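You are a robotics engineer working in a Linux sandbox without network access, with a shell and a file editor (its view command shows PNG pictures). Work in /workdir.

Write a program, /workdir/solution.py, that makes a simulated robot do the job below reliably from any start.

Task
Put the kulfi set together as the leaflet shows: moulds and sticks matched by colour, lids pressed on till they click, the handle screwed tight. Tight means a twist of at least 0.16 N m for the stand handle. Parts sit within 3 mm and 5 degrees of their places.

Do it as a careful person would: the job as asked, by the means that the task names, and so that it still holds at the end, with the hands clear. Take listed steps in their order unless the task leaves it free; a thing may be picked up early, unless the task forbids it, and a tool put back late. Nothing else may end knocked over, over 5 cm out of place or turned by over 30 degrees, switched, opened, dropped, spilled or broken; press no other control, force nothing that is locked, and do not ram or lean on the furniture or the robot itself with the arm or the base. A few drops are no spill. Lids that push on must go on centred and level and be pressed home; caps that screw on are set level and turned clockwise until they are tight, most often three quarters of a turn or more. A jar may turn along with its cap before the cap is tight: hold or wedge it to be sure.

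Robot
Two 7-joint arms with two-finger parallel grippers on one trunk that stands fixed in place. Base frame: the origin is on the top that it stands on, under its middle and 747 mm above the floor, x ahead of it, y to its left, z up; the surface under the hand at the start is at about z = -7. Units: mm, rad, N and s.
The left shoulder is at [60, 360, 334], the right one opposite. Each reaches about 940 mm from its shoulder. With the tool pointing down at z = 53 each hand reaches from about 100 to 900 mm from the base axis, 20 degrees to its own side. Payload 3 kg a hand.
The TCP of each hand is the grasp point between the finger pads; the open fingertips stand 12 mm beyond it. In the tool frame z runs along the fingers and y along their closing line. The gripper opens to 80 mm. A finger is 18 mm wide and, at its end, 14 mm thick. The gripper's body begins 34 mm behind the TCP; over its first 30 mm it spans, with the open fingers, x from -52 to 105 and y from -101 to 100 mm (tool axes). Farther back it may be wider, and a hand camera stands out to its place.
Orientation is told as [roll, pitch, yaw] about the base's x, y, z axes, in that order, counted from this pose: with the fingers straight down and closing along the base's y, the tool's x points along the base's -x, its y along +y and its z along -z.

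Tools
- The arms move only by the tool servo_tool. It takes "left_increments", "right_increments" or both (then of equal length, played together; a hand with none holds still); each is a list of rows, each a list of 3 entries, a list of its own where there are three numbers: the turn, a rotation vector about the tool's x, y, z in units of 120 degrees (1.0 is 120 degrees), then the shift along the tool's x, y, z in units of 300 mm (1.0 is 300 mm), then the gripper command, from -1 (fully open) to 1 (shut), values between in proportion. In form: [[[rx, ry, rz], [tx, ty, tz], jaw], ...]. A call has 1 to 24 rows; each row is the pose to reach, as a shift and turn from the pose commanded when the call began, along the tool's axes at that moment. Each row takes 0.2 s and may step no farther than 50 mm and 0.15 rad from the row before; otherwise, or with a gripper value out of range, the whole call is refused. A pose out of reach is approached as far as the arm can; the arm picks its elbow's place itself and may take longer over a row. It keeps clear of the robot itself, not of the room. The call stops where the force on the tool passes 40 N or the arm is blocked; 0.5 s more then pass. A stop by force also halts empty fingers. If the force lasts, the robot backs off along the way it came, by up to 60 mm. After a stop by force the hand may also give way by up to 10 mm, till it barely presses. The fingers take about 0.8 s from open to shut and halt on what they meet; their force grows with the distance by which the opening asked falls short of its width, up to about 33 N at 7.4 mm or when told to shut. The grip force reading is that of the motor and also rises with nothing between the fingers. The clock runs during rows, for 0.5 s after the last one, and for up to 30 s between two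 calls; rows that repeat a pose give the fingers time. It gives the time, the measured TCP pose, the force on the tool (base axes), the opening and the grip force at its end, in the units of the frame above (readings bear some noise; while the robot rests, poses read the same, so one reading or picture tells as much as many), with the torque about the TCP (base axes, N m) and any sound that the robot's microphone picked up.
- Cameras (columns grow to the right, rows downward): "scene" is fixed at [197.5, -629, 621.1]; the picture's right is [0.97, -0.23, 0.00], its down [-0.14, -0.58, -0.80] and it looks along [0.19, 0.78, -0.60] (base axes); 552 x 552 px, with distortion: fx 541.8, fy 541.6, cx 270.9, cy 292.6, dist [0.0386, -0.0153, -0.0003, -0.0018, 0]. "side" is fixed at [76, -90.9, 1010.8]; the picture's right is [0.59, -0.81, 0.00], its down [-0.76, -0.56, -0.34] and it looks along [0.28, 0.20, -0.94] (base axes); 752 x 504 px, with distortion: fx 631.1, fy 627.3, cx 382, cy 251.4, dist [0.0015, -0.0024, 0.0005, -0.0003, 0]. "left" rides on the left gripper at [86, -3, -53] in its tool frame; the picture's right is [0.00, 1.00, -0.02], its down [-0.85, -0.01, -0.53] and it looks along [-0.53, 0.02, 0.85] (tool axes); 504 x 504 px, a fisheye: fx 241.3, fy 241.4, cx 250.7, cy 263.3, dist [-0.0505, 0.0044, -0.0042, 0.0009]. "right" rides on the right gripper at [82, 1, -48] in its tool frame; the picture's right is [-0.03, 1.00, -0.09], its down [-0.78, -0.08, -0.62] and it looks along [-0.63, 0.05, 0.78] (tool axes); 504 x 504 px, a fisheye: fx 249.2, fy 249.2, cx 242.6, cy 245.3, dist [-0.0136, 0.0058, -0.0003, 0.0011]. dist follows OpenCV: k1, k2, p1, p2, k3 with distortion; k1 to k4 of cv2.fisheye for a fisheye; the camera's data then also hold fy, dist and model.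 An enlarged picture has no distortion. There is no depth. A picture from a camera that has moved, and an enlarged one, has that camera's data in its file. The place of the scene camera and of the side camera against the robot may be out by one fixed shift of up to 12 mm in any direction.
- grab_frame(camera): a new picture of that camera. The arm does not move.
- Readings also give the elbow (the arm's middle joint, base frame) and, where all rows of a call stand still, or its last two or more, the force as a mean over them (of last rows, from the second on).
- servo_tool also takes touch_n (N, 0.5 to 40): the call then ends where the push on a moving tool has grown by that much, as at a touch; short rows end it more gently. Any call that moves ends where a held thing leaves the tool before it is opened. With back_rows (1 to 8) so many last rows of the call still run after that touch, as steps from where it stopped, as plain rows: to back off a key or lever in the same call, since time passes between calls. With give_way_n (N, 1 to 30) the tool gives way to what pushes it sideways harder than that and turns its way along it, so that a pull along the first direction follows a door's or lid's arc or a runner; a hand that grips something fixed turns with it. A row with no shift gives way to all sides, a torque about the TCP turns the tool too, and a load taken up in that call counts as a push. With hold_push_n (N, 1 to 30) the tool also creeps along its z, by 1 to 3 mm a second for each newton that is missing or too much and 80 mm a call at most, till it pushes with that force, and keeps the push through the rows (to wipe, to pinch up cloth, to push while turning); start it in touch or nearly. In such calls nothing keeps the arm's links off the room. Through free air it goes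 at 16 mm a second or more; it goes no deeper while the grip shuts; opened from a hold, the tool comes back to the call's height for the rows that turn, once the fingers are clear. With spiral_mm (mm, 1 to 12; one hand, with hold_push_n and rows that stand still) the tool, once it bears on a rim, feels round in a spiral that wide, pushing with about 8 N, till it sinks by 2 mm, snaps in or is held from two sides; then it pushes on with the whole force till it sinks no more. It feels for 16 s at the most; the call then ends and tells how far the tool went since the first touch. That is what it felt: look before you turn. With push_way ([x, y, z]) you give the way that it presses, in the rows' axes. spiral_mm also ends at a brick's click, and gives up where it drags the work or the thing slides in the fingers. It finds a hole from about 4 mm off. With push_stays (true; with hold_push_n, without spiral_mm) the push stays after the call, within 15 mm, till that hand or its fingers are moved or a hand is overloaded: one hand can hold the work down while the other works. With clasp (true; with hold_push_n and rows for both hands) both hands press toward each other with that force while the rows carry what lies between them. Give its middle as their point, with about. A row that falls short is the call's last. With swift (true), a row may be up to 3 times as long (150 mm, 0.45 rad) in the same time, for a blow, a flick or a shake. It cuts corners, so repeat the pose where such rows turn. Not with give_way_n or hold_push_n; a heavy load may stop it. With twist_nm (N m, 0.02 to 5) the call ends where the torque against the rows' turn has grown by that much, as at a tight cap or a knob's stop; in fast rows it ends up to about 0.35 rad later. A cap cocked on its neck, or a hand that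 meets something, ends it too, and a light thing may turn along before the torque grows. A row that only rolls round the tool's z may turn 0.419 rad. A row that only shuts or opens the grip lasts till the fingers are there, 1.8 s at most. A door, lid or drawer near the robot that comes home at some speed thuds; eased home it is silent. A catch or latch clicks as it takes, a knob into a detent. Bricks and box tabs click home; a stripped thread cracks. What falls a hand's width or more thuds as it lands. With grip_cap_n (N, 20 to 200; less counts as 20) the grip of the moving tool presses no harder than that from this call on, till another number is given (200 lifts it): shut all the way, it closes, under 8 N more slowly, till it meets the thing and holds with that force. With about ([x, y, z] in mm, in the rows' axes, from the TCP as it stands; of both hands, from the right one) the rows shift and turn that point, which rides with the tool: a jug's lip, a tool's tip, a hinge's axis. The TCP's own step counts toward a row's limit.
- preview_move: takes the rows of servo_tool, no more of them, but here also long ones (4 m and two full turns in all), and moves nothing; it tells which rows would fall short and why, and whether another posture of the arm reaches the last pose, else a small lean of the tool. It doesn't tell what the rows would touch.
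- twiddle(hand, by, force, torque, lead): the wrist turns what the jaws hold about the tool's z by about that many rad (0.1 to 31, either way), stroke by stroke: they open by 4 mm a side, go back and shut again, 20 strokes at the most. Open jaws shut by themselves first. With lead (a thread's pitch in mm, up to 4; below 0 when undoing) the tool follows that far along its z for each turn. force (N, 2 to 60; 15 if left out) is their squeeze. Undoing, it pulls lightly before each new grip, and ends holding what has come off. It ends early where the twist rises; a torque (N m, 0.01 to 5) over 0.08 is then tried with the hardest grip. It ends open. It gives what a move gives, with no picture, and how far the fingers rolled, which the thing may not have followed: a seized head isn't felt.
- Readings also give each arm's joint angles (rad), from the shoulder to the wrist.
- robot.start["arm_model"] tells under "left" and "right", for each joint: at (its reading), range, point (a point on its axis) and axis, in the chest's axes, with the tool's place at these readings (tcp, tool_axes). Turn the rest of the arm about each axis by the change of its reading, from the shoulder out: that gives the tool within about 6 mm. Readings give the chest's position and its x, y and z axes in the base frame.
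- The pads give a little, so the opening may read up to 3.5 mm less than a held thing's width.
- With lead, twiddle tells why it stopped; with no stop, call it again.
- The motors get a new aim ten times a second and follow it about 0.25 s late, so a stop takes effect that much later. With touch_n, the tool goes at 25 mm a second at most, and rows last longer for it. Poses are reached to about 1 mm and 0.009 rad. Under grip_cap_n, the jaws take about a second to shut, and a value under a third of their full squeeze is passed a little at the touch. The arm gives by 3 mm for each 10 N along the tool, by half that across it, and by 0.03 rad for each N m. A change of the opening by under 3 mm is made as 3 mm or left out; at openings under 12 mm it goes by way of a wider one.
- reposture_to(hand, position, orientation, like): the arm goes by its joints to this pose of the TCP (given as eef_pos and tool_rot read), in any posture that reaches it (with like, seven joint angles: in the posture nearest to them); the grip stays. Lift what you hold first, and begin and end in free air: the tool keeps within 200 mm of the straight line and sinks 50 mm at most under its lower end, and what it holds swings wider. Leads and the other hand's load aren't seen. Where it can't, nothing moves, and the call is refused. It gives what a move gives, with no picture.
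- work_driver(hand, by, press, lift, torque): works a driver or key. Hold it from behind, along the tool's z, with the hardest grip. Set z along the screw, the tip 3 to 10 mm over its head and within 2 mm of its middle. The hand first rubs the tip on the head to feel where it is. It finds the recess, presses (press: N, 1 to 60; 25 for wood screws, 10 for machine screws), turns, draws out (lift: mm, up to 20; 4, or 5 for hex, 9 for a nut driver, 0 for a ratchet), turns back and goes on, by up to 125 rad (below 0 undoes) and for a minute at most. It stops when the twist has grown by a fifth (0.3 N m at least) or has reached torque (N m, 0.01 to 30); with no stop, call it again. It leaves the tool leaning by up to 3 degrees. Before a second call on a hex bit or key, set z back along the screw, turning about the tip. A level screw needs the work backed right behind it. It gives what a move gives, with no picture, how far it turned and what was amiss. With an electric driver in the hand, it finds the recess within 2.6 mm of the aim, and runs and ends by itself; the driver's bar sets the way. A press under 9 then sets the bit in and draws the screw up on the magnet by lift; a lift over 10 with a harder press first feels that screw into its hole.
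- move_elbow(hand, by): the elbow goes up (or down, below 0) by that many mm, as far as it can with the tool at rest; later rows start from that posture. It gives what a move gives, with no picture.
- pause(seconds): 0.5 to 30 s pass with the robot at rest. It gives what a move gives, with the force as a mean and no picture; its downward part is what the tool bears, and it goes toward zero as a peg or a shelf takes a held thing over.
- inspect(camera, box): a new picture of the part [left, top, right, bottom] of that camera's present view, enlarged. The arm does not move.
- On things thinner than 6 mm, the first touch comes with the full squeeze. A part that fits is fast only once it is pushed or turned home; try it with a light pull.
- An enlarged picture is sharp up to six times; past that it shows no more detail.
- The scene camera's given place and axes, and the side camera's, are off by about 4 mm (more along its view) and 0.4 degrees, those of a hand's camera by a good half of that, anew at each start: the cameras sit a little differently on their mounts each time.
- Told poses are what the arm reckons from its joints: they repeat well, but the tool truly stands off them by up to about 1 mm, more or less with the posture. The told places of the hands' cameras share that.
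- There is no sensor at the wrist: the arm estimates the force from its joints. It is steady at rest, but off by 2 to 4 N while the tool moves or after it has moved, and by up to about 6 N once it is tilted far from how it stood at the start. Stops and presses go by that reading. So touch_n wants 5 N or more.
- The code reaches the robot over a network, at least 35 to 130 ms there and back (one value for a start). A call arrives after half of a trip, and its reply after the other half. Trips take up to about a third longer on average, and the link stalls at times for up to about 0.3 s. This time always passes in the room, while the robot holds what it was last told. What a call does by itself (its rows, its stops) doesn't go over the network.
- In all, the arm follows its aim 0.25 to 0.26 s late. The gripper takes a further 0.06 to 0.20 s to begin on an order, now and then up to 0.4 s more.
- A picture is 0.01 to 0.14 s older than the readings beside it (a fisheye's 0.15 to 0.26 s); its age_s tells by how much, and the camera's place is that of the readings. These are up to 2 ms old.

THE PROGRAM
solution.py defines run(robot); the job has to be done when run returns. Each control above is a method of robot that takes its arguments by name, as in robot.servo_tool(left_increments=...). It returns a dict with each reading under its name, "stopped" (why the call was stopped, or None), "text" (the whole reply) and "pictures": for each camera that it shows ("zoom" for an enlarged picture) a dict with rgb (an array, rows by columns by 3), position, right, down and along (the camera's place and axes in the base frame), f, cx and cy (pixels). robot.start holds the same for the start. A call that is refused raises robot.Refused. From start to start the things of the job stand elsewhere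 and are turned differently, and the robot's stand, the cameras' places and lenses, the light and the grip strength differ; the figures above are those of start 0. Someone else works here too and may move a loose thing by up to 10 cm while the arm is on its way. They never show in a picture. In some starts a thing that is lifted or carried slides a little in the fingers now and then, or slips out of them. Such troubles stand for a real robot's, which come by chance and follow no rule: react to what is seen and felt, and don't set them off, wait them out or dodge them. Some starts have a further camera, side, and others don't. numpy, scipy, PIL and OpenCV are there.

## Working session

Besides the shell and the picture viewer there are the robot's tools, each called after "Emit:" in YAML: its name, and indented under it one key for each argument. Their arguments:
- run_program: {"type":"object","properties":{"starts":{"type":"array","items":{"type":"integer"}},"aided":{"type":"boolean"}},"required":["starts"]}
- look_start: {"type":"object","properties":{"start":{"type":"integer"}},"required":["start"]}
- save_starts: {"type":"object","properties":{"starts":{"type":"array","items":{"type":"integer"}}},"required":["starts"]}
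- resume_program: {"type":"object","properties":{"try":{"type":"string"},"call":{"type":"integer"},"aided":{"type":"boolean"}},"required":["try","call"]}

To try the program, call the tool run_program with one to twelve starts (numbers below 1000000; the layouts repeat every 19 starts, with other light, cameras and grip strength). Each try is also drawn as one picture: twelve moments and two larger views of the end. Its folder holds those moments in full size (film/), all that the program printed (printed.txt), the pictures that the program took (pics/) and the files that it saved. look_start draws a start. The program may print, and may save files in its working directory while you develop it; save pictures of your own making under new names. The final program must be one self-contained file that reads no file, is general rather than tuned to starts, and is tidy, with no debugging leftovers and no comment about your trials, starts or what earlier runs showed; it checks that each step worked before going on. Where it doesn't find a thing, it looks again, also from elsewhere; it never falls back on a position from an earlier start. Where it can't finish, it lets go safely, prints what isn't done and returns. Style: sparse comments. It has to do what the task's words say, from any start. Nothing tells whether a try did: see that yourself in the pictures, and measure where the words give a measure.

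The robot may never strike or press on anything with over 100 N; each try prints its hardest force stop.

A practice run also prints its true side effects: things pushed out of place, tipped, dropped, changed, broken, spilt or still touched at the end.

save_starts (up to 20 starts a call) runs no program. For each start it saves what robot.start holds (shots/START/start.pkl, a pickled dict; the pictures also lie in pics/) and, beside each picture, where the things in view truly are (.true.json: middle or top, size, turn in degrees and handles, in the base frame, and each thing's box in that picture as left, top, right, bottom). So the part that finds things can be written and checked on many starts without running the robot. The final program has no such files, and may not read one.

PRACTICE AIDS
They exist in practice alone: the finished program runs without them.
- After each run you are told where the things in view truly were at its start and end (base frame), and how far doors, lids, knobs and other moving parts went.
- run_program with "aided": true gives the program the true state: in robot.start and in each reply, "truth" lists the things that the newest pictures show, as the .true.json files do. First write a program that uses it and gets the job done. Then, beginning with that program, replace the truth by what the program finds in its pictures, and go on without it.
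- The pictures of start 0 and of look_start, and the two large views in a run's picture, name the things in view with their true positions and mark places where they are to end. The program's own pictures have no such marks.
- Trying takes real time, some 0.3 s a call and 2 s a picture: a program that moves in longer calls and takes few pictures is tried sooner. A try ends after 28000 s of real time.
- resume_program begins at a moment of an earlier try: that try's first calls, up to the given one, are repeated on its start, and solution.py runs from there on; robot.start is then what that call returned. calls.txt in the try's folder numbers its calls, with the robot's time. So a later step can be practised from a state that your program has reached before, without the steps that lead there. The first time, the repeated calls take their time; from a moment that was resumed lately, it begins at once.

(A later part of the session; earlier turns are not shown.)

```bash
cd /workdir && cat dev/b_vision.py
```

```text
# Hue, its tolerance and the least saturation, after white balance.
HUES = {"pink": (340, 22, 0.17), "yellow": (46, 12, 0.3), "green": (128, 36, 0.17), "blue": (218, 16, 0.4)}
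# Typical shifts and turns by which a camera's mount, and a told pose of the arm, are off.
MOUNT_ERROR = np.repeat([2.5, 0.006], 3)
POSE_ERROR = np.repeat([0.4, 0.0012], 3)


def sample(image, pixels):
    flat = pixels.reshape(-1, 2).astype(np.float32)
    grid = np.pad(flat, ((0, -len(flat) % 512), (0, 0))).reshape(-1, 512, 2)
    if not grid.size:
        return np.zeros(pixels.shape[:-1] + image.shape[2:], np.float32)
    values = cv2.remap(image, grid, None, cv2.INTER_LINEAR, borderMode=cv2.BORDER_REPLICATE)
    return values.reshape((-1,) + image.shape[2:])[:len(flat)].reshape(pixels.shape[:-1] + image.shape[2:])


class Camera:
    """A lens, pinhole or fisheye, at a place. The columns of `axes` are right, down and along."""

    def __init__(self, picture, position, axes):
        self.position, self.axes = position, axes
        self.focal = np.array([picture["f"], picture.get("fy", picture["f"])], float)
        self.middle = np.array([picture["cx"], picture["cy"]], float)
        self.fisheye = picture["dist"] if picture.get("model") == "fisheye" else None
        self.size = np.array(picture["rgb"].shape[1::-1])

    def bend(self, angle):
        if self.fisheye is None:
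            return np.tan(np.minimum(angle, 1.5))
        return angle * np.polyval(np.r_[self.fisheye[::-1], 1], angle ** 2)

    def project(self, points):
        local = (points - self.position) @ self.axes
        radius = np.maximum(np.hypot(local[..., 0], local[..., 1]), 1e-9)
        gain = self.bend(np.arctan2(radius, local[..., 2])) / radius
        return self.middle + self.focal * local[..., :2] * gain[..., None]

    def rays(self, pixels):
        flat = (pixels - self.middle) / self.focal
        angles = np.linspace(0, 1.5, 600)
        angle = np.interp(np.linalg.norm(flat, axis=-1), self.bend(angles), angles)[..., None]
        return np.concatenate([unit(flat) * np.sin(angle), np.cos(angle)], axis=-1) @ self.axes.T


class View(Camera):
    """A hand camera's picture. `grey` is the colour that white has in it."""

    def __init__(self, picture, position, axes, tool, opening, grey):
        super().__init__(picture, position, axes)
        self.tool, self.opening = tool, opening
        raw = picture["rgb"].astype(np.float32)
        self.rgb = cv2.GaussianBlur(raw * (grey.mean() / grey).astype(np.float32), (0, 0), 0.8)
        self.hsv = cv2.cvtColor(self.rgb, cv2.COLOR_RGB2HSV)
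        self.free = self.free_pixels(raw)

    def free_pixels(self, raw):
        """1 where the picture shows anything, 0 along its dark border."""
        _, patches = cv2.connectedComponents((cv2.blur(raw.max(2), (5, 5)) < 6).astype(np.uint8))
        corners = patches[[0, 0, -1, -1], [0, -1, 0, -1]]
        lit = (~np.isin(patches, corners[corners > 0])).astype(np.uint8)
        return cv2.erode(lit, np.ones((9, 9)), borderValue=0).astype(np.float32)

    def behind_hand(self, points):
        place, axes = self.tool
        eye = (self.position - place) @ axes
        way = (points - self.position) @ axes + 1e-9
        hidden = np.zeros(points.shape[:-1], bool)
        for low, high in hand_boxes(self.opening):
            a, b = (low - 1.2 - eye) / way, (high + 1.2 - eye) / way
            enter, leave = np.minimum(a, b).max(-1), np.maximum(a, b).min(-1)
            hidden |= (enter < leave) & (enter < 1) & (leave > 0)
        return hidden

    def mask_hand(self, held=()):
        """Takes the hand and what it holds out of `free`, for pictures of things that all lie beyond them."""
        pixels = np.stack(np.meshgrid(*[np.arange(1.5, n, 4) for n in self.size]), axis=-1)
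        hand = self.behind_hand(self.position + 300 * self.rays(pixels)).astype(np.uint8)
        for part in held:
            cv2.fillConvexPoly(hand, cv2.convexHull((self.project(part.hull()) / 4).astype(np.int32)), 1)
        hand = cv2.resize(cv2.dilate(hand, np.ones((3, 3))), self.free.shape[::-1])
        self.free = self.free * (1 - hand)

    def unsquashed(self, share):
        """The view in which a part looks round that the fingers press to this share of its width."""
        place, closing = self.tool[0], self.tool[1][:, 1]
        warp = np.eye(3) - (1 - share) * np.outer(closing, closing)
        view = copy.copy(self)
        view.position = place + np.linalg.solve(warp, self.position - place)
        view.axes, view.opening = warp @ self.axes, self.opening / share
        return view

    def mask(self, colour, least=0.0, slack=1.0):
        hue, saturation, value = cv2.split(self.hsv)
        if colour == "white":
            return ((saturation < 0.16 * slack) & (value > 40)).astype(np.float32)
        middle, width, floor = HUES[colour]
        near = np.abs((hue - middle + 180) % 360 - 180) < width * slack
        return (near & (saturation > max(floor, least) / slack) & (saturation * value > 5)).astype(np.float32)

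    def shows(self, points, own, blockers):
        shown = (sample(self.free, self.project(points)) > 0.99) & ~self.behind_hand(points)
        steps = np.r_[0.4, 0.8, 1.3, np.arange(2, 12), np.arange(12, 200, 2.5)]
        for body in own:
            shown &= self.passes(points, body, -0.12, steps) | body.contains(points, -0.8)
        for body in blockers:
            shown &= self.passes(points, body, 0.0, steps)
        return shown

    def passes(self, points, body, grow, steps):
        """Whether the line of sight to each point misses the body."""
        way = unit(self.position - points)
        clear = np.linalg.norm(np.cross(body.centre - points, way), axis=1) > np.hypot(body.radius, body.height / 2)
        rows = np.flatnonzero(~clear)
        steps = np.minimum(steps, np.linalg.norm(self.position - points[rows], axis=1)[:, None])
        clear[rows] = ~body.contains(points[rows, None] + steps[..., None] * way[rows, None], grow).any(1)
        return clear

    def edges(self, thing, blockers, reach):
        """The strongest edges across the outline: its points and normals, their offsets in mm and weights."""
        points, tangents, colours = thing.outline(self.position)
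        keep = self.shows(points, thing.solids(), blockers)
        points, tangents, colours = points[keep], tangents[keep], colours[keep]
        normals = unit(np.cross(tangents, points - self.position))
        pixel = self.pixel_size(thing.centre)
        step = pixel / 2
        offsets = np.arange(-reach - 3 * pixel, reach + 3 * pixel, step)
        lines = points[:, None] + normals[:, None] * offsets[:, None]
        strips = [self.project(lines + tangents[:, None] * pixel * k) for k in (0, -1.5, 1.5)]
        profile = np.mean([sample(self.rgb, strip) for strip in strips], axis=0)
        slope = np.linalg.norm(profile[:, 2:] - profile[:, :-2], axis=-1)
        before, here, after = slope[:, :-2], slope[:, 1:-1], slope[:, 2:]
        place = offsets[2:-2] + step * np.clip((after - before) / (2 * (2 * here - before - after) + 1e-6), -1, 1)
        tinted = np.zeros(profile.shape[:2], np.float32)
        for colour in set(colours):
            near = cv2.dilate(self.mask(colour, slack=1.3), np.ones((5, 5)))
            tinted[colours == colour] = sample(near * self.free, strips[0][colours == colour])
        weight = np.maximum(here - 0.8, 0)
        weight = weight / (weight + 3) * ((here >= before) & (here > after)) * tinted[:, 2:-2]
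        best = np.argsort(-weight, axis=1)[:, :6]
        return points, normals, np.take_along_axis(place, best, 1), np.take_along_axis(weight, best, 1)

    def pixel_size(self, point):
        across = unit(np.cross(point - self.position, self.axes[:, 1]))
        return 1 / np.linalg.norm(self.project(point + across) - self.project(point))


def freedom(shift, spin, axes=np.eye(3)):
    """Typical errors along and about three axes, as rows of (shift, turn)."""
    rows = np.zeros((6, 6))
    rows[:3, :3], rows[3:, 3:] = (axes * shift).T, (axes * spin).T
    return rows[np.r_[shift, spin] > 0]


def fit_outline(views, thing, moves, blockers=(), pivot=None):
    """Moves `thing` until its outline lies on the pictures' edges. Also gives the share that does."""
    pivot = thing.centre if pivot is None else pivot
    fine = max(0.15 if len(views) == 1 else 0.3, 0.7 * min(view.pixel_size(thing.centre) for view in views))
    spread = np.linalg.norm(moves[:, :3], axis=1).max() + 50 * np.linalg.norm(moves[:, 3:], axis=1).max()
    random = np.random.default_rng(0)
    state = np.zeros(len(moves))

    def placed():
        twist = state @ moves
        return thing.moved(twist[:3], twist[3:], pivot)

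    for reach in (min(2.5 * spread, 14) + 1, 3.0, 1.2):
        edges = [view.edges(placed(), blockers, reach) for view in views]
        points, normals, offsets, weights = map(np.vstack, zip(*edges))
        if len(points) < 25:
            return thing, 0.0
        slopes = np.c_[normals, np.cross(points - pivot, normals)] @ moves.T
        offsets = offsets + (slopes @ state)[:, None]
        if reach > 3:
            pool = state[None]
            for width, blur in ((1.2, spread / 4), (0.35, spread / 8), (0.12, spread / 16)):
                tries = pool[random.integers(len(pool), size=700)] + width * random.normal(size=(700, len(moves)))
                miss = (offsets - (tries @ slopes.T)[..., None]).astype(np.float32) / max(blur, 2 * fine)
                score = (weights / (1 + miss ** 2)).max(-1).mean(-1) - 0.002 * (tries ** 2).sum(1)
                pool = tries[np.argsort(-score)[:20]]
            state = pool[0]
        for blur in np.array([3, 3, 2, 2, 1.5, 1.2, 1.2]) * fine:
            miss = offsets - (slopes @ state)[:, None]
            trust = weights * np.exp(-0.5 * (miss / blur) ** 2)
            rows, best = np.arange(len(points)), trust.argmax(1)
            weighted = slopes.T * trust[rows, best] / (3 * fine) ** 2
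            state = np.linalg.solve(weighted @ slopes + np.eye(len(moves)), weighted @ offsets[rows, best])
    miss = np.abs(offsets - (slopes @ state)[:, None])
    return placed(), float(((miss < 2 * fine) & (weights > 0.25)).any(1).mean())


def ground_grid(bounds, step, height):
    xs, ys = (np.arange(low, high, step) for low, high in bounds)
    return np.stack(np.meshgrid(xs, ys, [height], indexing="ij"), axis=-1)[:, :, 0]


def search_stand(view, bounds, known=None):
    """The likeliest place of the six coloured rings in one picture."""
    step = 2.5
    table, scale = (known.foot[2], known.scale) if known else (-5.0, 1.04)
    grid = ground_grid(bounds, step, table + scale * PLATE_HEIGHT)
    pixels = view.project(grid)
    radius = step * np.hypot(*np.mgrid[-14:15, -14:15]) / scale
    ring, outside = (radius > RING_INNER - 1) & (radius < RING_OUTER + 1), (radius > 29) & (radius < 33)
    if not known or not known.fitted:
        outside = outside | (radius < 13)
    kernel = (ring / ring.sum() - 0.7 * outside / outside.sum()).astype(np.float32)
    pad = 32
    votes = {colour: np.pad(cv2.filter2D(sample(view.mask(colour) * view.free, pixels), -1, kernel), pad)
             for colour in RING_COLOURS}
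    votes[None] = np.max(list(votes.values()), axis=0)
    colours = known.colours if known else [None] * 6
    yaws = known.yaw + np.radians(np.arange(-88, 89, 4)) if known else np.radians(np.arange(0, 60, 3))
    rows, columns = grid.shape[:2]
    best = (-np.inf,)
    for size in (scale,) if known else scale * np.arange(0.88, 1.13, 0.04):
        for yaw in yaws:
            cells = pad + np.rint(size * RING_PITCH / step * heading(yaw + np.arange(6) * np.pi / 3)).astype(int)
            total = sum(votes[c][i:i + rows, j:j + columns] for c, (i, j, _) in zip(colours, cells))
            if total.max() > best[0]:
                best = total.max(), np.unravel_index(total.argmax(), total.shape), cells, yaw, size
    _, (row, column), cells, yaw, size = best
    if not known:
        colours = [max(RING_COLOURS, key=lambda c: votes[c][row + i, column + j]) for i, j, _ in cells]
    stand = Stand(grid[row, column] - size * PLATE_HEIGHT * UP, yaw, size, colours)
    if known:
        stand.fitted = known.fitted
    return stand


class PartSearch:
    """Scores poses of one sort of part against several pictures. `model` stands on the table."""

    HEAD_FROM = {"stick": 75.01, "handle": 68}
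    LEAST_SATURATION = {"yellow": 0.58, "pink": 0.27, "green": 0.28}

    def __init__(self, views, model, blockers):
        self.views, self.model, self.blockers = views, model, blockers
        head = model.levels >= model.scale * self.HEAD_FROM.get(model.kind, 0)
        self.radii, self.levels = model.radii[head], model.levels[head]
        self.middle = (self.levels[0] + self.levels[-1]) / 2
        self.maps = [self.prepare(view) for view in views]

    def prepare(self, view):
        """Maps of the part's colour, of its contrast, of the pixels that count and of where its head could be."""
        pixel = view.pixel_size(view.position + view.axes[:, 2] * (view.position - self.model.foot)[2])
        fill = contrast = view.mask(self.model.colour, self.LEAST_SATURATION.get(self.model.colour, 0))
        if self.model.colour == "white":
            contrast = np.log(view.rgb.min(2) + 10) / 0.3
            around = cv2.morphologyEx(contrast, cv2.MORPH_OPEN, np.ones((int(70 / pixel) | 1,) * 2))
            fill = cv2.morphologyEx(fill * (contrast > around + 0.5), cv2.MORPH_CLOSE, np.ones((int(7 / pixel) | 1,) * 2))
        free = view.free.copy()
        for body in self.blockers:
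            if body.colour == self.model.colour:
                cv2.fillConvexPoly(free, cv2.convexHull(np.rint(view.project(body.hull())).astype(np.int32)), 0)
        width = max(int(self.radii.max() / pixel), 1)
        return fill, contrast, free, cv2.blur(fill * free, (width, width))

    def unblocked(self, view, heads):
        clear = sample(view.free, view.project(heads)) > 0.5
        for body in self.blockers:
            clear &= view.passes(heads, body, 0.0, np.arange(5, 200, 8.0))
        return clear

    def coloured(self, heads):
        """Those places at which most of the pictures show the part's colour."""
        hits = np.array([sample(maps[3], view.project(heads)) > 0.6 for view, maps in zip(self.views, self.maps)])
        heads, hits = heads[hits.sum(0) >= 2], hits[:, hits.sum(0) >= 2]
        misses = ~hits & np.array([self.unblocked(view, heads) for view in self.views])
        return heads[hits.sum(0) >= misses.sum(0) - 1]

    def score(self, heads, axes):
        angles = np.linspace(0, 2 * np.pi, 14, endpoint=False)[:, None]
        first = 0.35 if self.model.kind == "stick" else 0.1
        spine = np.linspace(first, 0.95, 10)[:, None] * self.model.height - self.middle
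        scores = []
        for view, (fill, contrast, free, _) in zip(self.views, self.maps):
            way = unit(heads - view.position)
            side = unit(np.cross(way, axes + 1e-4))
            out = np.cos(angles) * side[:, None] + np.sin(angles) * np.cross(way, side)[:, None]
            along = (out * axes[:, None]).sum(-1, keepdims=True)
            flat = out - along * axes[:, None]
            extreme = (along * self.levels + np.linalg.norm(flat, axis=-1, keepdims=True) * self.radii).argmax(-1)
            rim = (heads[:, None] + (self.levels[extreme] - self.middle)[..., None] * axes[:, None]
                   + self.radii[extreme][..., None] * unit(flat))
            inner = view.project(rim - 1.5 * out + 2.5 * unit(heads[:, None] - rim))
            outer = view.project(rim + 3.5 * out)
            core = view.project(heads[:, None] + spine * axes[:, None])
            if self.model.kind == "lid":
                core = view.project(0.6 * rim + 0.4 * heads[:, None])
            edge = sample(fill, inner) * np.clip(sample(contrast, inner) - sample(contrast, outer), 0, 1)
            free_edge, free_core = sample(free, outer), sample(view.free, core)
            value = (0.6 * (edge * free_edge).sum(1) / (free_edge.sum(1) + 1e-3)
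                     + 0.4 * (sample(fill, core) * free_core).sum(1) / (free_core.sum(1) + 1e-3))
            scores.append(np.where((free_edge.mean(1) > 0.7) & self.unblocked(view, heads), value, -1))
        scores = -np.sort(-np.array(scores), axis=0)[:3]
        weights = (scores >= 0) * np.array([1, 1, 0.5])[:len(scores), None]
        return (scores * weights).sum(0) / np.maximum(weights.sum(0), 1.7)

    def standing(self, bounds):
        """Best places, as (score, body), for the part upright on a tray."""
        heads = self.coloured(ground_grid(bounds, 4, self.model.foot[2] + TRAY_FLOOR + self.middle).reshape(-1, 3))
        scores, found = self.score(heads, np.tile(UP, (len(heads), 1))), []
        nudges = ground_grid([(-3, 4)] * 2, 1, 0).reshape(-1, 3)
        while scores.max(initial=0) > 0.35 and len(found) < 12:
            near = heads[scores.argmax()] + nudges
            values = self.score(near, np.tile(UP, (len(near), 1)))
            best = near[values >= values.max() - 0.02].mean(0)
            found.append((values.max(), self.model.at(best - self.middle * UP)))
            scores[np.linalg.norm(heads - best, axis=1) < max(self.radii.max(), 14)] = 0
        return found

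    def tumbled(self, bounds):
        """Best poses, as (score, body), for the part lying any way on the table or on other things."""
        table, random = self.model.foot[2], np.random.default_rng(0)
        heads = self.coloured(np.vstack([ground_grid(bounds, 5, table + z).reshape(-1, 3) for z in range(8, 140, 5)]))
        raised = np.linalg.norm((heads - self.model.foot)[:, :2], axis=1) < 135
        heads = heads[(raised | (heads[:, 2] < table + 65))
                      & ~np.any([body.contains(heads, 0) for body in self.blockers], axis=0)]
        if not len(heads):
            return []

        def rate(poses):
            places, axes = poses[:, :3], unit(poses[:, 3:])
            lowest = (places[:, 2:] + (self.model.levels - self.middle) * axes[:, 2:]
                      - self.model.radii * np.hypot(axes[:, :1], axes[:, 1:2])).min(1)
            return self.score(places, axes) - np.interp(lowest - table, [-30, -1, 5, 15], [1, 0, 0, 0.05])

        poses = np.c_[heads[random.integers(len(heads), size=8000)], 30 * unit(random.normal(size=(8000, 3)))]
        scores, seeds = rate(poses), []
        for _ in range(30):
            seeds.append(poses[scores.argmax()])
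            scores[np.linalg.norm(poses - seeds[-1], axis=1) < 20] = -1
        seeds = np.array(seeds)
        for width in (5, 4, 3, 2, 1.5, 1):
            poses = seeds[:, None] + width * random.normal(size=(len(seeds), 60, 6)) * (np.arange(60) > 0)[:, None]
            scores = rate(poses.reshape(-1, 6)).reshape(len(seeds), -1)
            seeds = poses[np.arange(len(seeds)), scores.argmax(1)]
        found = []
        for row in np.argsort(-scores.max(1)):
            axis = unit(seeds[row, 3:])
            part = self.model.at(seeds[row, :3] - self.middle * axis, axis)
            if not any(part.resembles(other) for _, other in found):
                found.append((scores[row].max(), part))
        return found[:6]

    def refined(self, options):
        """The options with their outlines fitted, scored also by that fit."""
        fits = [fit_outline(self.views, part, freedom([2.5] * 3, [0.07] * 3), self.blockers) for _, part in options]
        return [((score + quality) / 2, part) for (score, _), (part, quality) in zip(options, fits)]


def find_parts(views, wanted, stand, bounds, mistakes):
    """The loose parts, the clearest first, so that the rest is searched for behind them.

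    Gives those that stand on a tray and those that seem to have fallen.
    """
    missing, standing, fallen = Counter(wanted), [], []
    for least in (0.85, 0.6):
        for kind, colour in +missing:
            search = PartSearch(views, Body(kind, colour, stand.scale, stand.foot), stand.solids() + standing + fallen)
            options = [(score, part, standing) for score, part in search.standing(bounds)
                       if np.linalg.norm(part.foot - stand.foot) > stand.radius]
            if least < 0.85:
                seats = [(0.7, search.model.at(stand.seat(kind, ring).foot)) for ring in stand.ready(kind)]
                options += [(score - 0.1, part, fallen) for score, part in search.refined(search.tumbled(bounds) + seats)]
            options = [(score - 0.15 * sum(map(part.resembles, mistakes)), part, group) for score, part, group in options]
            for score, part, group in sorted(options, key=lambda option: -option[0]):
                taken = any(body.contains(np.vstack([part.hull(), part.centre]), -2.5).any() for body in standing + fallen)
                if score >= least and missing[kind, colour] and not taken:
                    group.append(part)
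                    missing[kind, colour] -= 1
    return standing, fallen


def adjust(stand, sightings):
    """Fits the stand and both cameras' errors to sightings (camera, view, ring centres as seen)."""

    def model(state):
        return Stand(stand.foot + state[:3], stand.yaw + state[3] / 100, stand.scale + state[4] / 100, stand.colours)

    def misses(state):
        centres, rows = model(state).ring_centres(), [state[:5] / 30, state[5:]]
        errors = state[5:].reshape(-1, 6)
        for (camera, view, seen), wobble in zip(sightings, errors[2:]):
            error = errors[camera] * MOUNT_ERROR + wobble * POSE_ERROR
            rays = unit(((centres - view.position) @ view.axes - error[:3]) @ turn(error[3:]))
            rows.append((rays - unit((seen - view.position) @ view.axes)).ravel() / 0.0006)
        return np.concatenate(rows)

    state = least_squares(misses, np.zeros(17 + 6 * len(sightings)), loss="soft_l1", f_scale=2).x
    return model(state), state[5:17].reshape(2, 6) * MOUNT_ERROR


def roughness(views, grid, radius):
    """For each point of a 2 mm grid on the table, the strongest edge near it in the view that shows the fewest."""
    disc = cv2.getStructuringElement(cv2.MORPH_ELLIPSE, (int(radius) | 1,) * 2)
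    least = np.full(grid.shape[:2], np.inf)
    for view in views:
        pixels = view.project(grid)
        ground = cv2.GaussianBlur(np.log(sample(view.rgb, pixels) + 25), (0, 0), 1)
        edge = np.hypot(*np.gradient(ground, axis=(0, 1))).max(2)
        edge[(sample(view.free, pixels) < 1) | (unit(view.position - grid)[..., 2] < 0.7)] = 1
        least = np.minimum(least, cv2.dilate(edge, disc))
    return least
```

```bash
cd /workdir && cat dev/c_arm.py dev/d_plan.py
```

```text
class Chain:
    """An arm's joints. It tells which poses the arm reaches with its elbow up."""

    def __init__(self, model, chest):
        self.home = np.array(model["at"])
        self.low, self.high = np.array(model["range"]).T
        self.points, self.lines = np.array(model["point"]) + chest, unit(np.array(model["axis"]))
        self.tcp, self.tool = np.array(model["tcp"]) + chest, np.array(model["tool_axes"]).T
        self.shoulder = self.points[0]

    def forward(self, joints):
        """Tool places and axes, and the joints' points and lines, for rows of joint angles."""
        rotation, shift = np.tile(np.eye(3), (len(joints), 1, 1)), np.zeros((len(joints), 3))
        points, lines = [], []
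        for point, line, angles in zip(self.points, self.lines, (joints - self.home).T):
            points.append(rotation @ point + shift)
            lines.append(rotation @ line)
            rotation = rotation @ turn(np.outer(angles, line))
            shift = points[-1] - rotation @ point
        return rotation @ self.tcp + shift, rotation @ self.tool, np.stack(points, 1), np.stack(lines, 1)

    def inverse(self, places, axes):
        """Joint angles for the poses, and the ease of each: below 0 is out of reach, 1 is far from all limits."""
        centring = np.array([0, 0, 40, 0, 10, 0])
        aim = places - 200 * axes[:, :, 2] - self.shoulder
        joints = np.tile([0, 0.1, 0, 2.2, 0, 0.9, (self.low[6] + self.high[6]) / 2], (len(places), 1))
        joints[:, 0] = self.lines[0, 2] * np.arctan2(aim[:, 1], aim[:, 0])
        for _ in range(14):
            place, tool, points, lines = self.forward(joints)
            miss = np.c_[places - place, 200 * (axes - tool)[:, :, 2]]
            slopes = np.dstack([np.cross(lines, place[:, None] - points),
                                200 * np.cross(lines, tool[:, None, :, 2])])[:, :6]
            pull = slopes @ miss[..., None] - (centring * joints[:, :6])[..., None]
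            step = np.linalg.solve(slopes @ slopes.swapaxes(1, 2) + np.diag(centring + 5), pull)[..., 0]
            joints[:, :6] += step / np.maximum(np.abs(step).max(1, keepdims=True) / 0.4, 1)
        rest = tool.swapaxes(1, 2) @ axes
        joints[:, 6] += np.arctan2(rest[:, 1, 0], rest[:, 0, 0]) * np.sign(self.lines[6] @ self.tool[:, 2])
        wrist = np.linalg.norm(points[:, 5] - self.shoulder, axis=1)
        spare = np.minimum(joints - self.low, self.high - joints)
        ease = np.min([(wrist - 224) / 40, (680 - wrist) / 50, (joints[:, 5] + 0.2) / 0.3, (joints[:, 1] + 0.95) / 0.2,
                       (0.7 - np.abs(joints[:, 2])) / 0.3, (1.4 - np.abs(joints[:, 4])) / 0.5,
                       (spare[:, [0, 1, 6]].min(1) - 0.3) / 0.4], axis=0)
        return joints, np.where(np.linalg.norm(miss, axis=1) < 1, np.minimum(ease, 1), -1)

    def wrist_points(self, joints):
        """The middles of balls that hold the wrist's housings and the forearm's end."""
        _, _, points, lines = self.forward(joints)
        return points[:, 5:6] + np.array([[0, 0], [0, 70], [-80, 65], [-170, 20]]) @ lines[:, 4:6]


def box_points(low, high, spacing):
    """Points on the faces of a box."""
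    counts = np.ceil((high - low) / spacing).astype(int) + 1
    points = np.stack(np.meshgrid(*map(np.linspace, low, high, counts)), axis=-1).reshape(-1, 3)
    return points[((points == low) | (points == high)).any(1)]


def picture_pose(picture):
    axes = np.c_[picture["right"], picture["down"], picture["along"]]
    return np.array(picture["position"], float), turn(rotvec(axes))


class Arm:
    """One arm with its gripper and camera. `place` and `axes` follow the pose that is commanded."""

    def __init__(self, robot, side):
        self.robot, self.side = robot, side
        self.chain = Chain(robot.start["arm_model"][side], np.array(robot.start["chest position"]))
        self.outward = np.sign(self.chain.shoulder[1])
        self.read(robot.start)
        self.place, self.axes = self.measured
        self.opening = 80.0
        self.held = self.grip = self.other = None
        self.rest_place = self.chain.shoulder + 480 * X
        self.clicked = False
        self.lens = robot.start["pictures"][side]
        position, axes = picture_pose(self.lens)
        self.eye, self.eye_axes = self.axes.T @ (position - self.place), self.axes.T @ axes
        self.eye_error = np.zeros(6)

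    def read(self, reply):
        self.reply = reply
        self.measured = (np.array(reply[self.side + "_eef_pos"], float),
                         Rotation.from_euler("xyz", reply[self.side + "_tool_rot"]).as_matrix() @ TOOL_DOWN)
        self.width, self.joints = reply[self.side + "_width"], np.array(reply[self.side + "_joint angles"])

    def call(self, control, **arguments):
        try:
            self.read(getattr(self.robot, control)(**arguments))
        except self.robot.Refused as refusal:
            raise Trouble(f"{control} was refused: {refusal}") from refusal
        self.clicked |= "snap" in self.reply["text"]
        if self.held and self.width < self.grip.width / 2:
            lost, self.held = self.held, None
            self.place, self.axes = self.measured
            raise Trouble(f"the {lost} slipped out of the fingers")

    @lru_cache(maxsize=None)
    def surface(self, opening):
        """Points on the fingers and on the rest of the hand, in the tool frame."""
        boxes = hand_boxes(opening)
        fingers = [box_points(low, high, 6) for low, high in boxes[:8]]
        rest = [box_points(low, high, 11) for low, high in boxes[8:]]
        housing = self.eye - 12 * self.eye_axes[:, 2]
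        rest.append(housing + box_points(np.full(3, -14.0), np.full(3, 14.0), 7) @ self.eye_axes.T)
        rest += [box_points(point - 7, point + 7, 14) for point in np.linspace([30, 0, -92], housing, 7)]
        rest += [circle(-UP * back, UP, 50, 20)[0] for back in range(130, 261, 26)]
        return np.vstack(fingers), np.vstack(rest)

    def reach(self, places, axes):
        """Joint angles and ease for the poses, with the other arm at its rest place."""
        joints, ease = self.chain.inverse(places, axes)
        other = np.linspace(self.other.chain.shoulder, self.other.rest_place, 8)
        for points, least in ((places - 207 * axes[:, :, 2], np.linspace(250, 275, 8)),
                              (places + axes @ self.eye, 165), (places, np.linspace(150, 240, 8))):
            away = np.linalg.norm((points[:, None] - other)[..., :2], axis=2)
            ease = np.minimum(ease, (away - least).min(1) / 40)
        return joints, ease

    def carried(self, pose=None):
        """The held part in the base frame."""
        place, axes = pose or (self.place, self.axes)
        return self.held.at(place + axes @ self.held.foot, axes @ self.held.axis)

    def attach(self, part, pose):
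        place, axes = pose
        self.held = part.at(axes.T @ (part.foot - place), axes.T @ part.axis)

    def send(self, poses, **options):
        """Plays one call's rows. Tells whether it was stopped."""
        rows = [[(rotvec(self.axes.T @ axes) / np.radians(120)).tolist(),
                 (self.axes.T @ (place - self.place) / 300).tolist(), 1 - float(self.opening) / 40]
                for place, axes in poses]
        self.call("servo_tool", **{self.side + "_increments": rows}, **options)
        stopped = bool(self.reply["stopped"])
        self.place, self.axes = self.measured if stopped else poses[-1]
        return stopped

    def line(self, place, axes, step=40.0):
        spin = rotvec(axes @ self.axes.T)
        count = int(1.5 * max(np.linalg.norm(place - self.place) / step, np.linalg.norm(spin) / 0.14)) + 1
        return [(self.place + share * (place - self.place), turn(share * spin) @ self.axes) for share in eased(count)]

    def follow(self, poses):
        """Moves through free air and checks that the hand arrived. If not, it backs away along its path."""
        path = [(self.place, self.axes)] + poses
        for first in range(0, len(poses), 22):
            self.send(poses[first:first + 22])
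            why = self.reply["stopped"]
            shift, spin = self.measured[0] - self.place, rotvec(self.measured[1] @ self.axes.T)
            if why or np.linalg.norm(shift) > 8 or np.linalg.norm(spin) > 0.06:
                self.place, self.axes = self.measured
                gaps = [np.linalg.norm(place - self.place) + 100 * np.linalg.norm(axes - self.axes) for place, axes in path]
                back = max([row for row in range(np.argmin(gaps)) if gaps[row] > 60], default=0)
                self.send(self.line(*path[back])[:22])
                raise Trouble(f"the {self.side} arm did not get there ({why or 'out of reach'})")
            self.place, self.axes = self.place + 0.4 * shift, turn(0.3 * spin) @ self.axes

    def move(self, place, axes=None, step=40.0):
        self.follow(self.line(place, self.axes if axes is None else axes, step))

    def feel(self, place, force=8.0, gentle=0.0):
        """Goes straight to `place`, slowly over the last `gentle` mm. Tells whether a touch ended the move."""
        start, axes = self.place, self.axes
        length, way = np.linalg.norm(place - start), unit(place - start)
        quick = max(length - gentle, 0)
        marks = np.r_[np.linspace(0, quick, int(np.ceil(quick / 45)) + 1)[1:],
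                      np.linspace(quick, length, min(int((length - quick) / 1.3), 15) + 2)[1:]]
        touched = self.send([(start + mark * way, axes) for mark in marks], touch_n=force)
        if touched:
            self.place, self.axes = start + way * (way @ (self.measured[0] - start)), axes
        return touched

    def untwist(self):
        """Takes up the same pose with the elbow up."""
        joints = self.chain.inverse(self.place[None], self.axes[None])[0][0]
        self.call("reposture_to", hand=self.side, position=self.place.tolist(), like=joints.tolist(),
                  orientation=Rotation.from_matrix(self.axes @ TOOL_DOWN).as_euler("xyz").tolist())
        self.place, self.axes = self.measured

    def twiddle(self, angle, torque):
        self.call("twiddle", hand=self.side, by=angle, force=20, torque=torque, lead=THREAD_LEAD * np.sign(angle))
        (self.place, self.axes), self.opening = self.measured, self.width

    def set_jaws(self, opening):
        self.opening = opening
        self.send([(self.place, self.axes)] * 2)

    def view(self, picture):
        position, axes = picture_pose(picture)
        tool = axes @ self.eye_axes.T
        grey = np.median(self.lens["rgb"][GRIPPER_IN_PICTURE].reshape(-1, 3), axis=0) + 1
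        return View(picture, position + axes @ self.eye_error[:3], axes @ turn(self.eye_error[3:]),
                    (position - tool @ self.eye, tool), self.width, grey)

    def settle(self):
        self.call("pause", seconds=0.6)

    def look(self):
        """The camera's whole view, once the arm is still."""
        self.settle()
        self.lens = self.robot.grab_frame(camera=self.side)["pictures"][self.side]
        return self.view(self.lens)

    def zoom(self, thing, margin=7):
        """An enlarged view of the thing."""
        place, axes = self.measured
        camera = Camera(self.lens, place + axes @ self.eye, axes @ self.eye_axes)
        pixels = camera.project(thing.hull()[:, None] + margin * np.vstack([np.eye(3), -np.eye(3)])).reshape(-1, 2)
        half = np.clip(np.ptp(pixels, axis=0).max() / 2, 36, 200)
        middle = np.clip((pixels.min(0) + pixels.max(0)) / 2, half, camera.size - half - 1)
        box = [int(v) for v in np.r_[middle - half, middle + half]]
        return self.view(self.robot.inspect(camera=self.side, box=box)["pictures"]["zoom"])


# `foot` is the part's foot in the tool frame, `lean` the angle about the tool's y from its -z to the part's axis.
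# A final grip can bring the part home; the others only serve to set it down elsewhere.
# With `lands`, the fingertips feel for what is under them before they close.
Grip = namedtuple("Grip", "foot lean width final lands")
Approach = namedtuple("Approach", "cost place axes")
Transfer = namedtuple("Transfer", "cost arm grip part start")
GRASP_PLAY, RELEASE_PLAY = 7.0, 3.0
FINGERTIP, PAD_MIDDLE, PAD_HALF_WIDTH = 12.0, 3.3, 9.0
# Height and radius at which a part is taken, from its top end and from its foot.
GRIP_SITES = {"handle": [(77.8, 16.6), (8, 10.6)], "mould": [(75.2, 21.25), (10, 15.2)],
              "lid": [(5.2, 24.05), (5.2, 24.05)], "stick": [(96, 6.5), (100, 6.5)]}


def grips(part):
    """The ways to take the part from above as it stands or lies."""
    found = []
    if part.kind == "lid" and part.tilt < 0.7:
        found.append(Grip((0, 0, FINGERTIP + 11.8 * part.scale + 0.5), 0.0, 14.4 * part.scale, True, True))
    floor = part.hull()[:, 2].min()
    for slant in np.radians(np.arange(-48, 49, 12 if part.upright else 6)):
        for lean in [slant] if part.upright else [slant - part.tilt, slant + part.tilt]:
            from_foot = abs(lean) > 1.8
            level, radius = part.scale * np.array(GRIP_SITES[part.kind][int(from_foot)])
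            corner = np.array([-PAD_HALF_WIDTH * np.clip(slant / 0.4, -1, 1), 0, FINGERTIP - PAD_MIDDLE])
            drop = PAD_HALF_WIDTH * abs(np.sin(slant)) + corner[2] * np.cos(slant)
            room = (part.foot + level * part.axis)[2] - floor - 0.8
            contact = PAD_MIDDLE * UP + max(1 - room / drop, 0) * corner
            final = {"handle": lean == 0, "lid": False}.get(part.kind, not from_foot)
            foot = np.round(contact - level * UP @ tool_axes(0, lean), 2)
            found.append(Grip(tuple(foot), lean, 2 * radius, final, room < drop))
    return found


class Relief:
    """Height maps, in 1 mm cells, of the things on the table, with the limits of the work area round `middle`."""

    CORNER, SHAPE = np.array([0, -1000]), (800, 2000)
    MARGINS = (0.5, 1.8, 3, 5, 8, 13)
    PENALTIES = np.array([np.inf, 8, 4.5, 2.5, 1.2, 0.4, 0])
    HALF_WIDTH, FAR, WRIST = 590, 145, 78
    ROBOT = np.array([(60, 360, 115), (60, -360, 115), (0, 0, 120), (-1000, 0, 1050)])

    def __init__(self, middle, bodies, far=0.0):
        self.middle, self.bodies, self.layers = middle, bodies, {}
        self.far = max(middle[0] + self.FAR, far)

    def layer(self, beside, above):
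        if (beside, above) not in self.layers:
            discs = []
            for body in self.bodies:
                levels = np.union1d(body.levels, np.arange(0, body.height, 6))
                radii = np.interp(levels, body.levels, body.radii)
                centres = body.foot + np.outer(levels, body.axis)
                discs.append(np.c_[centres[:, :2] - self.CORNER, radii + beside,
                                   centres[:, 2] + radii * np.hypot(*body.axis[:2]) + above])
            heights = np.full(self.SHAPE, self.middle[2] - 3, np.float32)
            for x, y, radius, top in sorted(np.vstack(discs), key=lambda disc: disc[3]):
                cv2.circle(heights, (round(y), round(x)), round(radius), float(top), -1)
            self.layers[beside, above] = heights.ravel()
        return self.layers[beside, above]

    def cells(self, points):
        x, y = np.moveaxis(np.rint(points[..., :2] - self.CORNER).astype(int), -1, 0)
        return np.ravel_multi_index((x, y), self.SHAPE, mode="clip")

    def backdrop(self, points):
        """A slope that lies over the leaflet, which leans back behind the stand."""
        return self.middle[2] + np.clip((points[..., 0] - self.far) / 0.4, 0, 260)

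    def admits(self, points):
        """Whether each set of points keeps off the robot's columns and the sides of the work area."""
        clear = [(np.hypot(points[..., 0] - x, points[..., 1] - y) > radius).all(-1) for x, y, radius in self.ROBOT]
        return np.all(clear, axis=0) & (np.abs(points[..., 1] - self.middle[1]).max(-1) < self.HALF_WIDTH)

    def headroom(self, points):
        """How far each set of points has to rise to pass well over everything near it."""
        needed = np.maximum(self.layer(100, 15)[self.cells(points)], self.backdrop(points) + 15)
        return (needed - points[..., 2]).max(-1)

    def wrist_room(self, balls):
        """The height by which each set of the wrist's balls is clear."""
        below = np.maximum(self.layer(self.WRIST - 10, 0)[self.cells(balls)], self.backdrop(balls + 40 * X) + 10)
        return (balls[..., 2] - self.WRIST - below).min(-1)

    def penalty(self, fingers, rest):
        """The cost of the hand's nearness to things, for each of several poses."""
        points = np.concatenate([fingers, rest], axis=1)
        cells, heights = self.cells(points), points[..., 2]
        kept = sum((self.layer(margin, margin)[cells] < heights).all(1) for margin in self.MARGINS)
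        over_slope = np.where(points[..., 0] > self.far - 20, heights - self.backdrop(points), np.inf).min(1)
        inside = (over_slope > -3) & (rest[..., 2].min(1) > self.middle[2] + 18) & self.admits(rest)
        return np.where(inside, self.PENALTIES[kept] + np.clip(1 - over_slope / 80, 0, 1), np.inf)


class Planner:
    """Chooses arms, grips and tool poses for one state of the table.

    Goals map poses of a part to the cost of going on from there, which is 0 for a seat.
    """

    def __init__(self, arms, middle, bodies, failures):
        self.arms, self.middle, self.bodies, self.failures = arms, middle, bodies, failures
        self.approaches, self.layers = {}, {}

    def relief(self, part):
        """The relief without the part and what it sits on."""
        others = [body for body in self.bodies if body is not part and
                  (body.kind == "plate" or not part.upright or np.linalg.norm((body.centre - part.centre)[:2]) > 8)]
        relief = Relief(self.middle, others, part.hull()[:, 0].max() + 20)
        if len(others) == len(self.bodies):
            relief.layers = self.layers
        return relief

    def weigh(self, arm, part, grip, relief):
        spins = np.radians(np.arange(0, 360, 7.5)) + np.arctan2(part.axis[1], part.axis[0])
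        axes = turn(swing(UP, part.axis)) @ turn(np.outer(spins, UP)) @ tool_axes(0, grip.lean)
        places = part.foot - axes @ grip.foot
        roll = np.abs(axes[:, 2, 1])
        cost = np.where(roll < (0.15 if grip.lands else 0.3), np.arccos(-axes[:, 2, 2].clip(-1, 1)) + 4 * roll, np.inf)
        rows = np.flatnonzero(cost < np.inf)
        play = GRASP_PLAY if part in self.bodies else RELEASE_PLAY
        cost[rows] += relief.penalty(*(places[rows, None] + points @ axes[rows].swapaxes(1, 2)
                                       for points in arm.surface(grip.width + play)))
        rows = np.flatnonzero(cost < np.inf)
        if len(rows):
            lifts = np.array([0, 70, 170])[:, None, None] * UP
            joints, ease = arm.reach((places[rows] + lifts).reshape(-1, 3), np.tile(axes[rows], (len(lifts), 1, 1)))
            joints, ease = joints[:len(rows)], ease.reshape(len(lifts), -1).min(0)
            balls = arm.chain.wrist_points(joints)
            aside = relief.HALF_WIDTH - 50 - np.abs(balls[..., 1] - self.middle[1]).max(1)
            ease = np.min([ease, relief.wrist_room(balls) / 15, aside / 20], axis=0)
            cost[rows] += np.where(ease > 0, 1.5 * (1 - ease) ** 2 + 0.15 * np.abs(joints[:, 6]), np.inf)
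        for culprit, failed in self.failures:
            alike = np.exp(-((axes - failed.axes) ** 2).sum((1, 2)))
            cost += (culprit is arm) * (np.linalg.norm(places - failed.place, axis=1) < 25) * (1 + 4 * alike)
        best = cost.argmin()
        return Approach(cost[best], places[best], axes[best])

    def options(self, part, pairs):
        """The best approach to the part for each pair of arm and grip."""
        relief = self.relief(part)
        for arm, grip in pairs:
            if (arm, part, grip) not in self.approaches:
                self.approaches[arm, part, grip] = self.weigh(arm, part, grip, relief)
        return [self.approaches[arm, part, grip] for arm, grip in pairs]

    def transfer(self, part, goals):
        """The cheapest way to bring the part to one of the goals."""
        pairs = [(arm, grip) for arm in self.arms for grip in grips(part)
                 if (grip.final or any(goals.values())) and not (arm.held and part in self.bodies)]
        starts = dict(zip(pairs, self.options(part, pairs)))
        best = Transfer(np.inf, None, None, part, None)
        for goal in sorted(goals, key=goals.get):
            fitting = [pair for pair in pairs
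                       if (pair[1].final or goals[goal]) and starts[pair].cost + goals[goal] < best.cost]
            for pair, end in zip(fitting, self.options(goal, fitting)):
                if starts[pair].cost + end.cost + goals[goal] < best.cost:
                    best = Transfer(starts[pair].cost + end.cost + goals[goal], *pair, part, starts[pair])
        return best

    def extended(self, goals, stopovers):
        """The goals together with those stopovers from which one of them can be reached."""
        costs = {spot: 4 + self.transfer(spot, goals).cost for spot in stopovers}
        return {**goals, **{spot: cost for spot, cost in costs.items() if cost < np.inf}}

    def delivery(self, arm, goals):
        """The cheapest goal for the part that the arm holds, as (cost, goal, approach)."""
        ends = [(self.options(goal, [(arm, arm.grip)])[0], goal) for goal in goals if arm.grip.final or goals[goal]]
        return min([(end.cost + goals[goal], goal, end) for end, goal in ends] + [(np.inf, None, None)],
                   key=lambda option: option[0])
```

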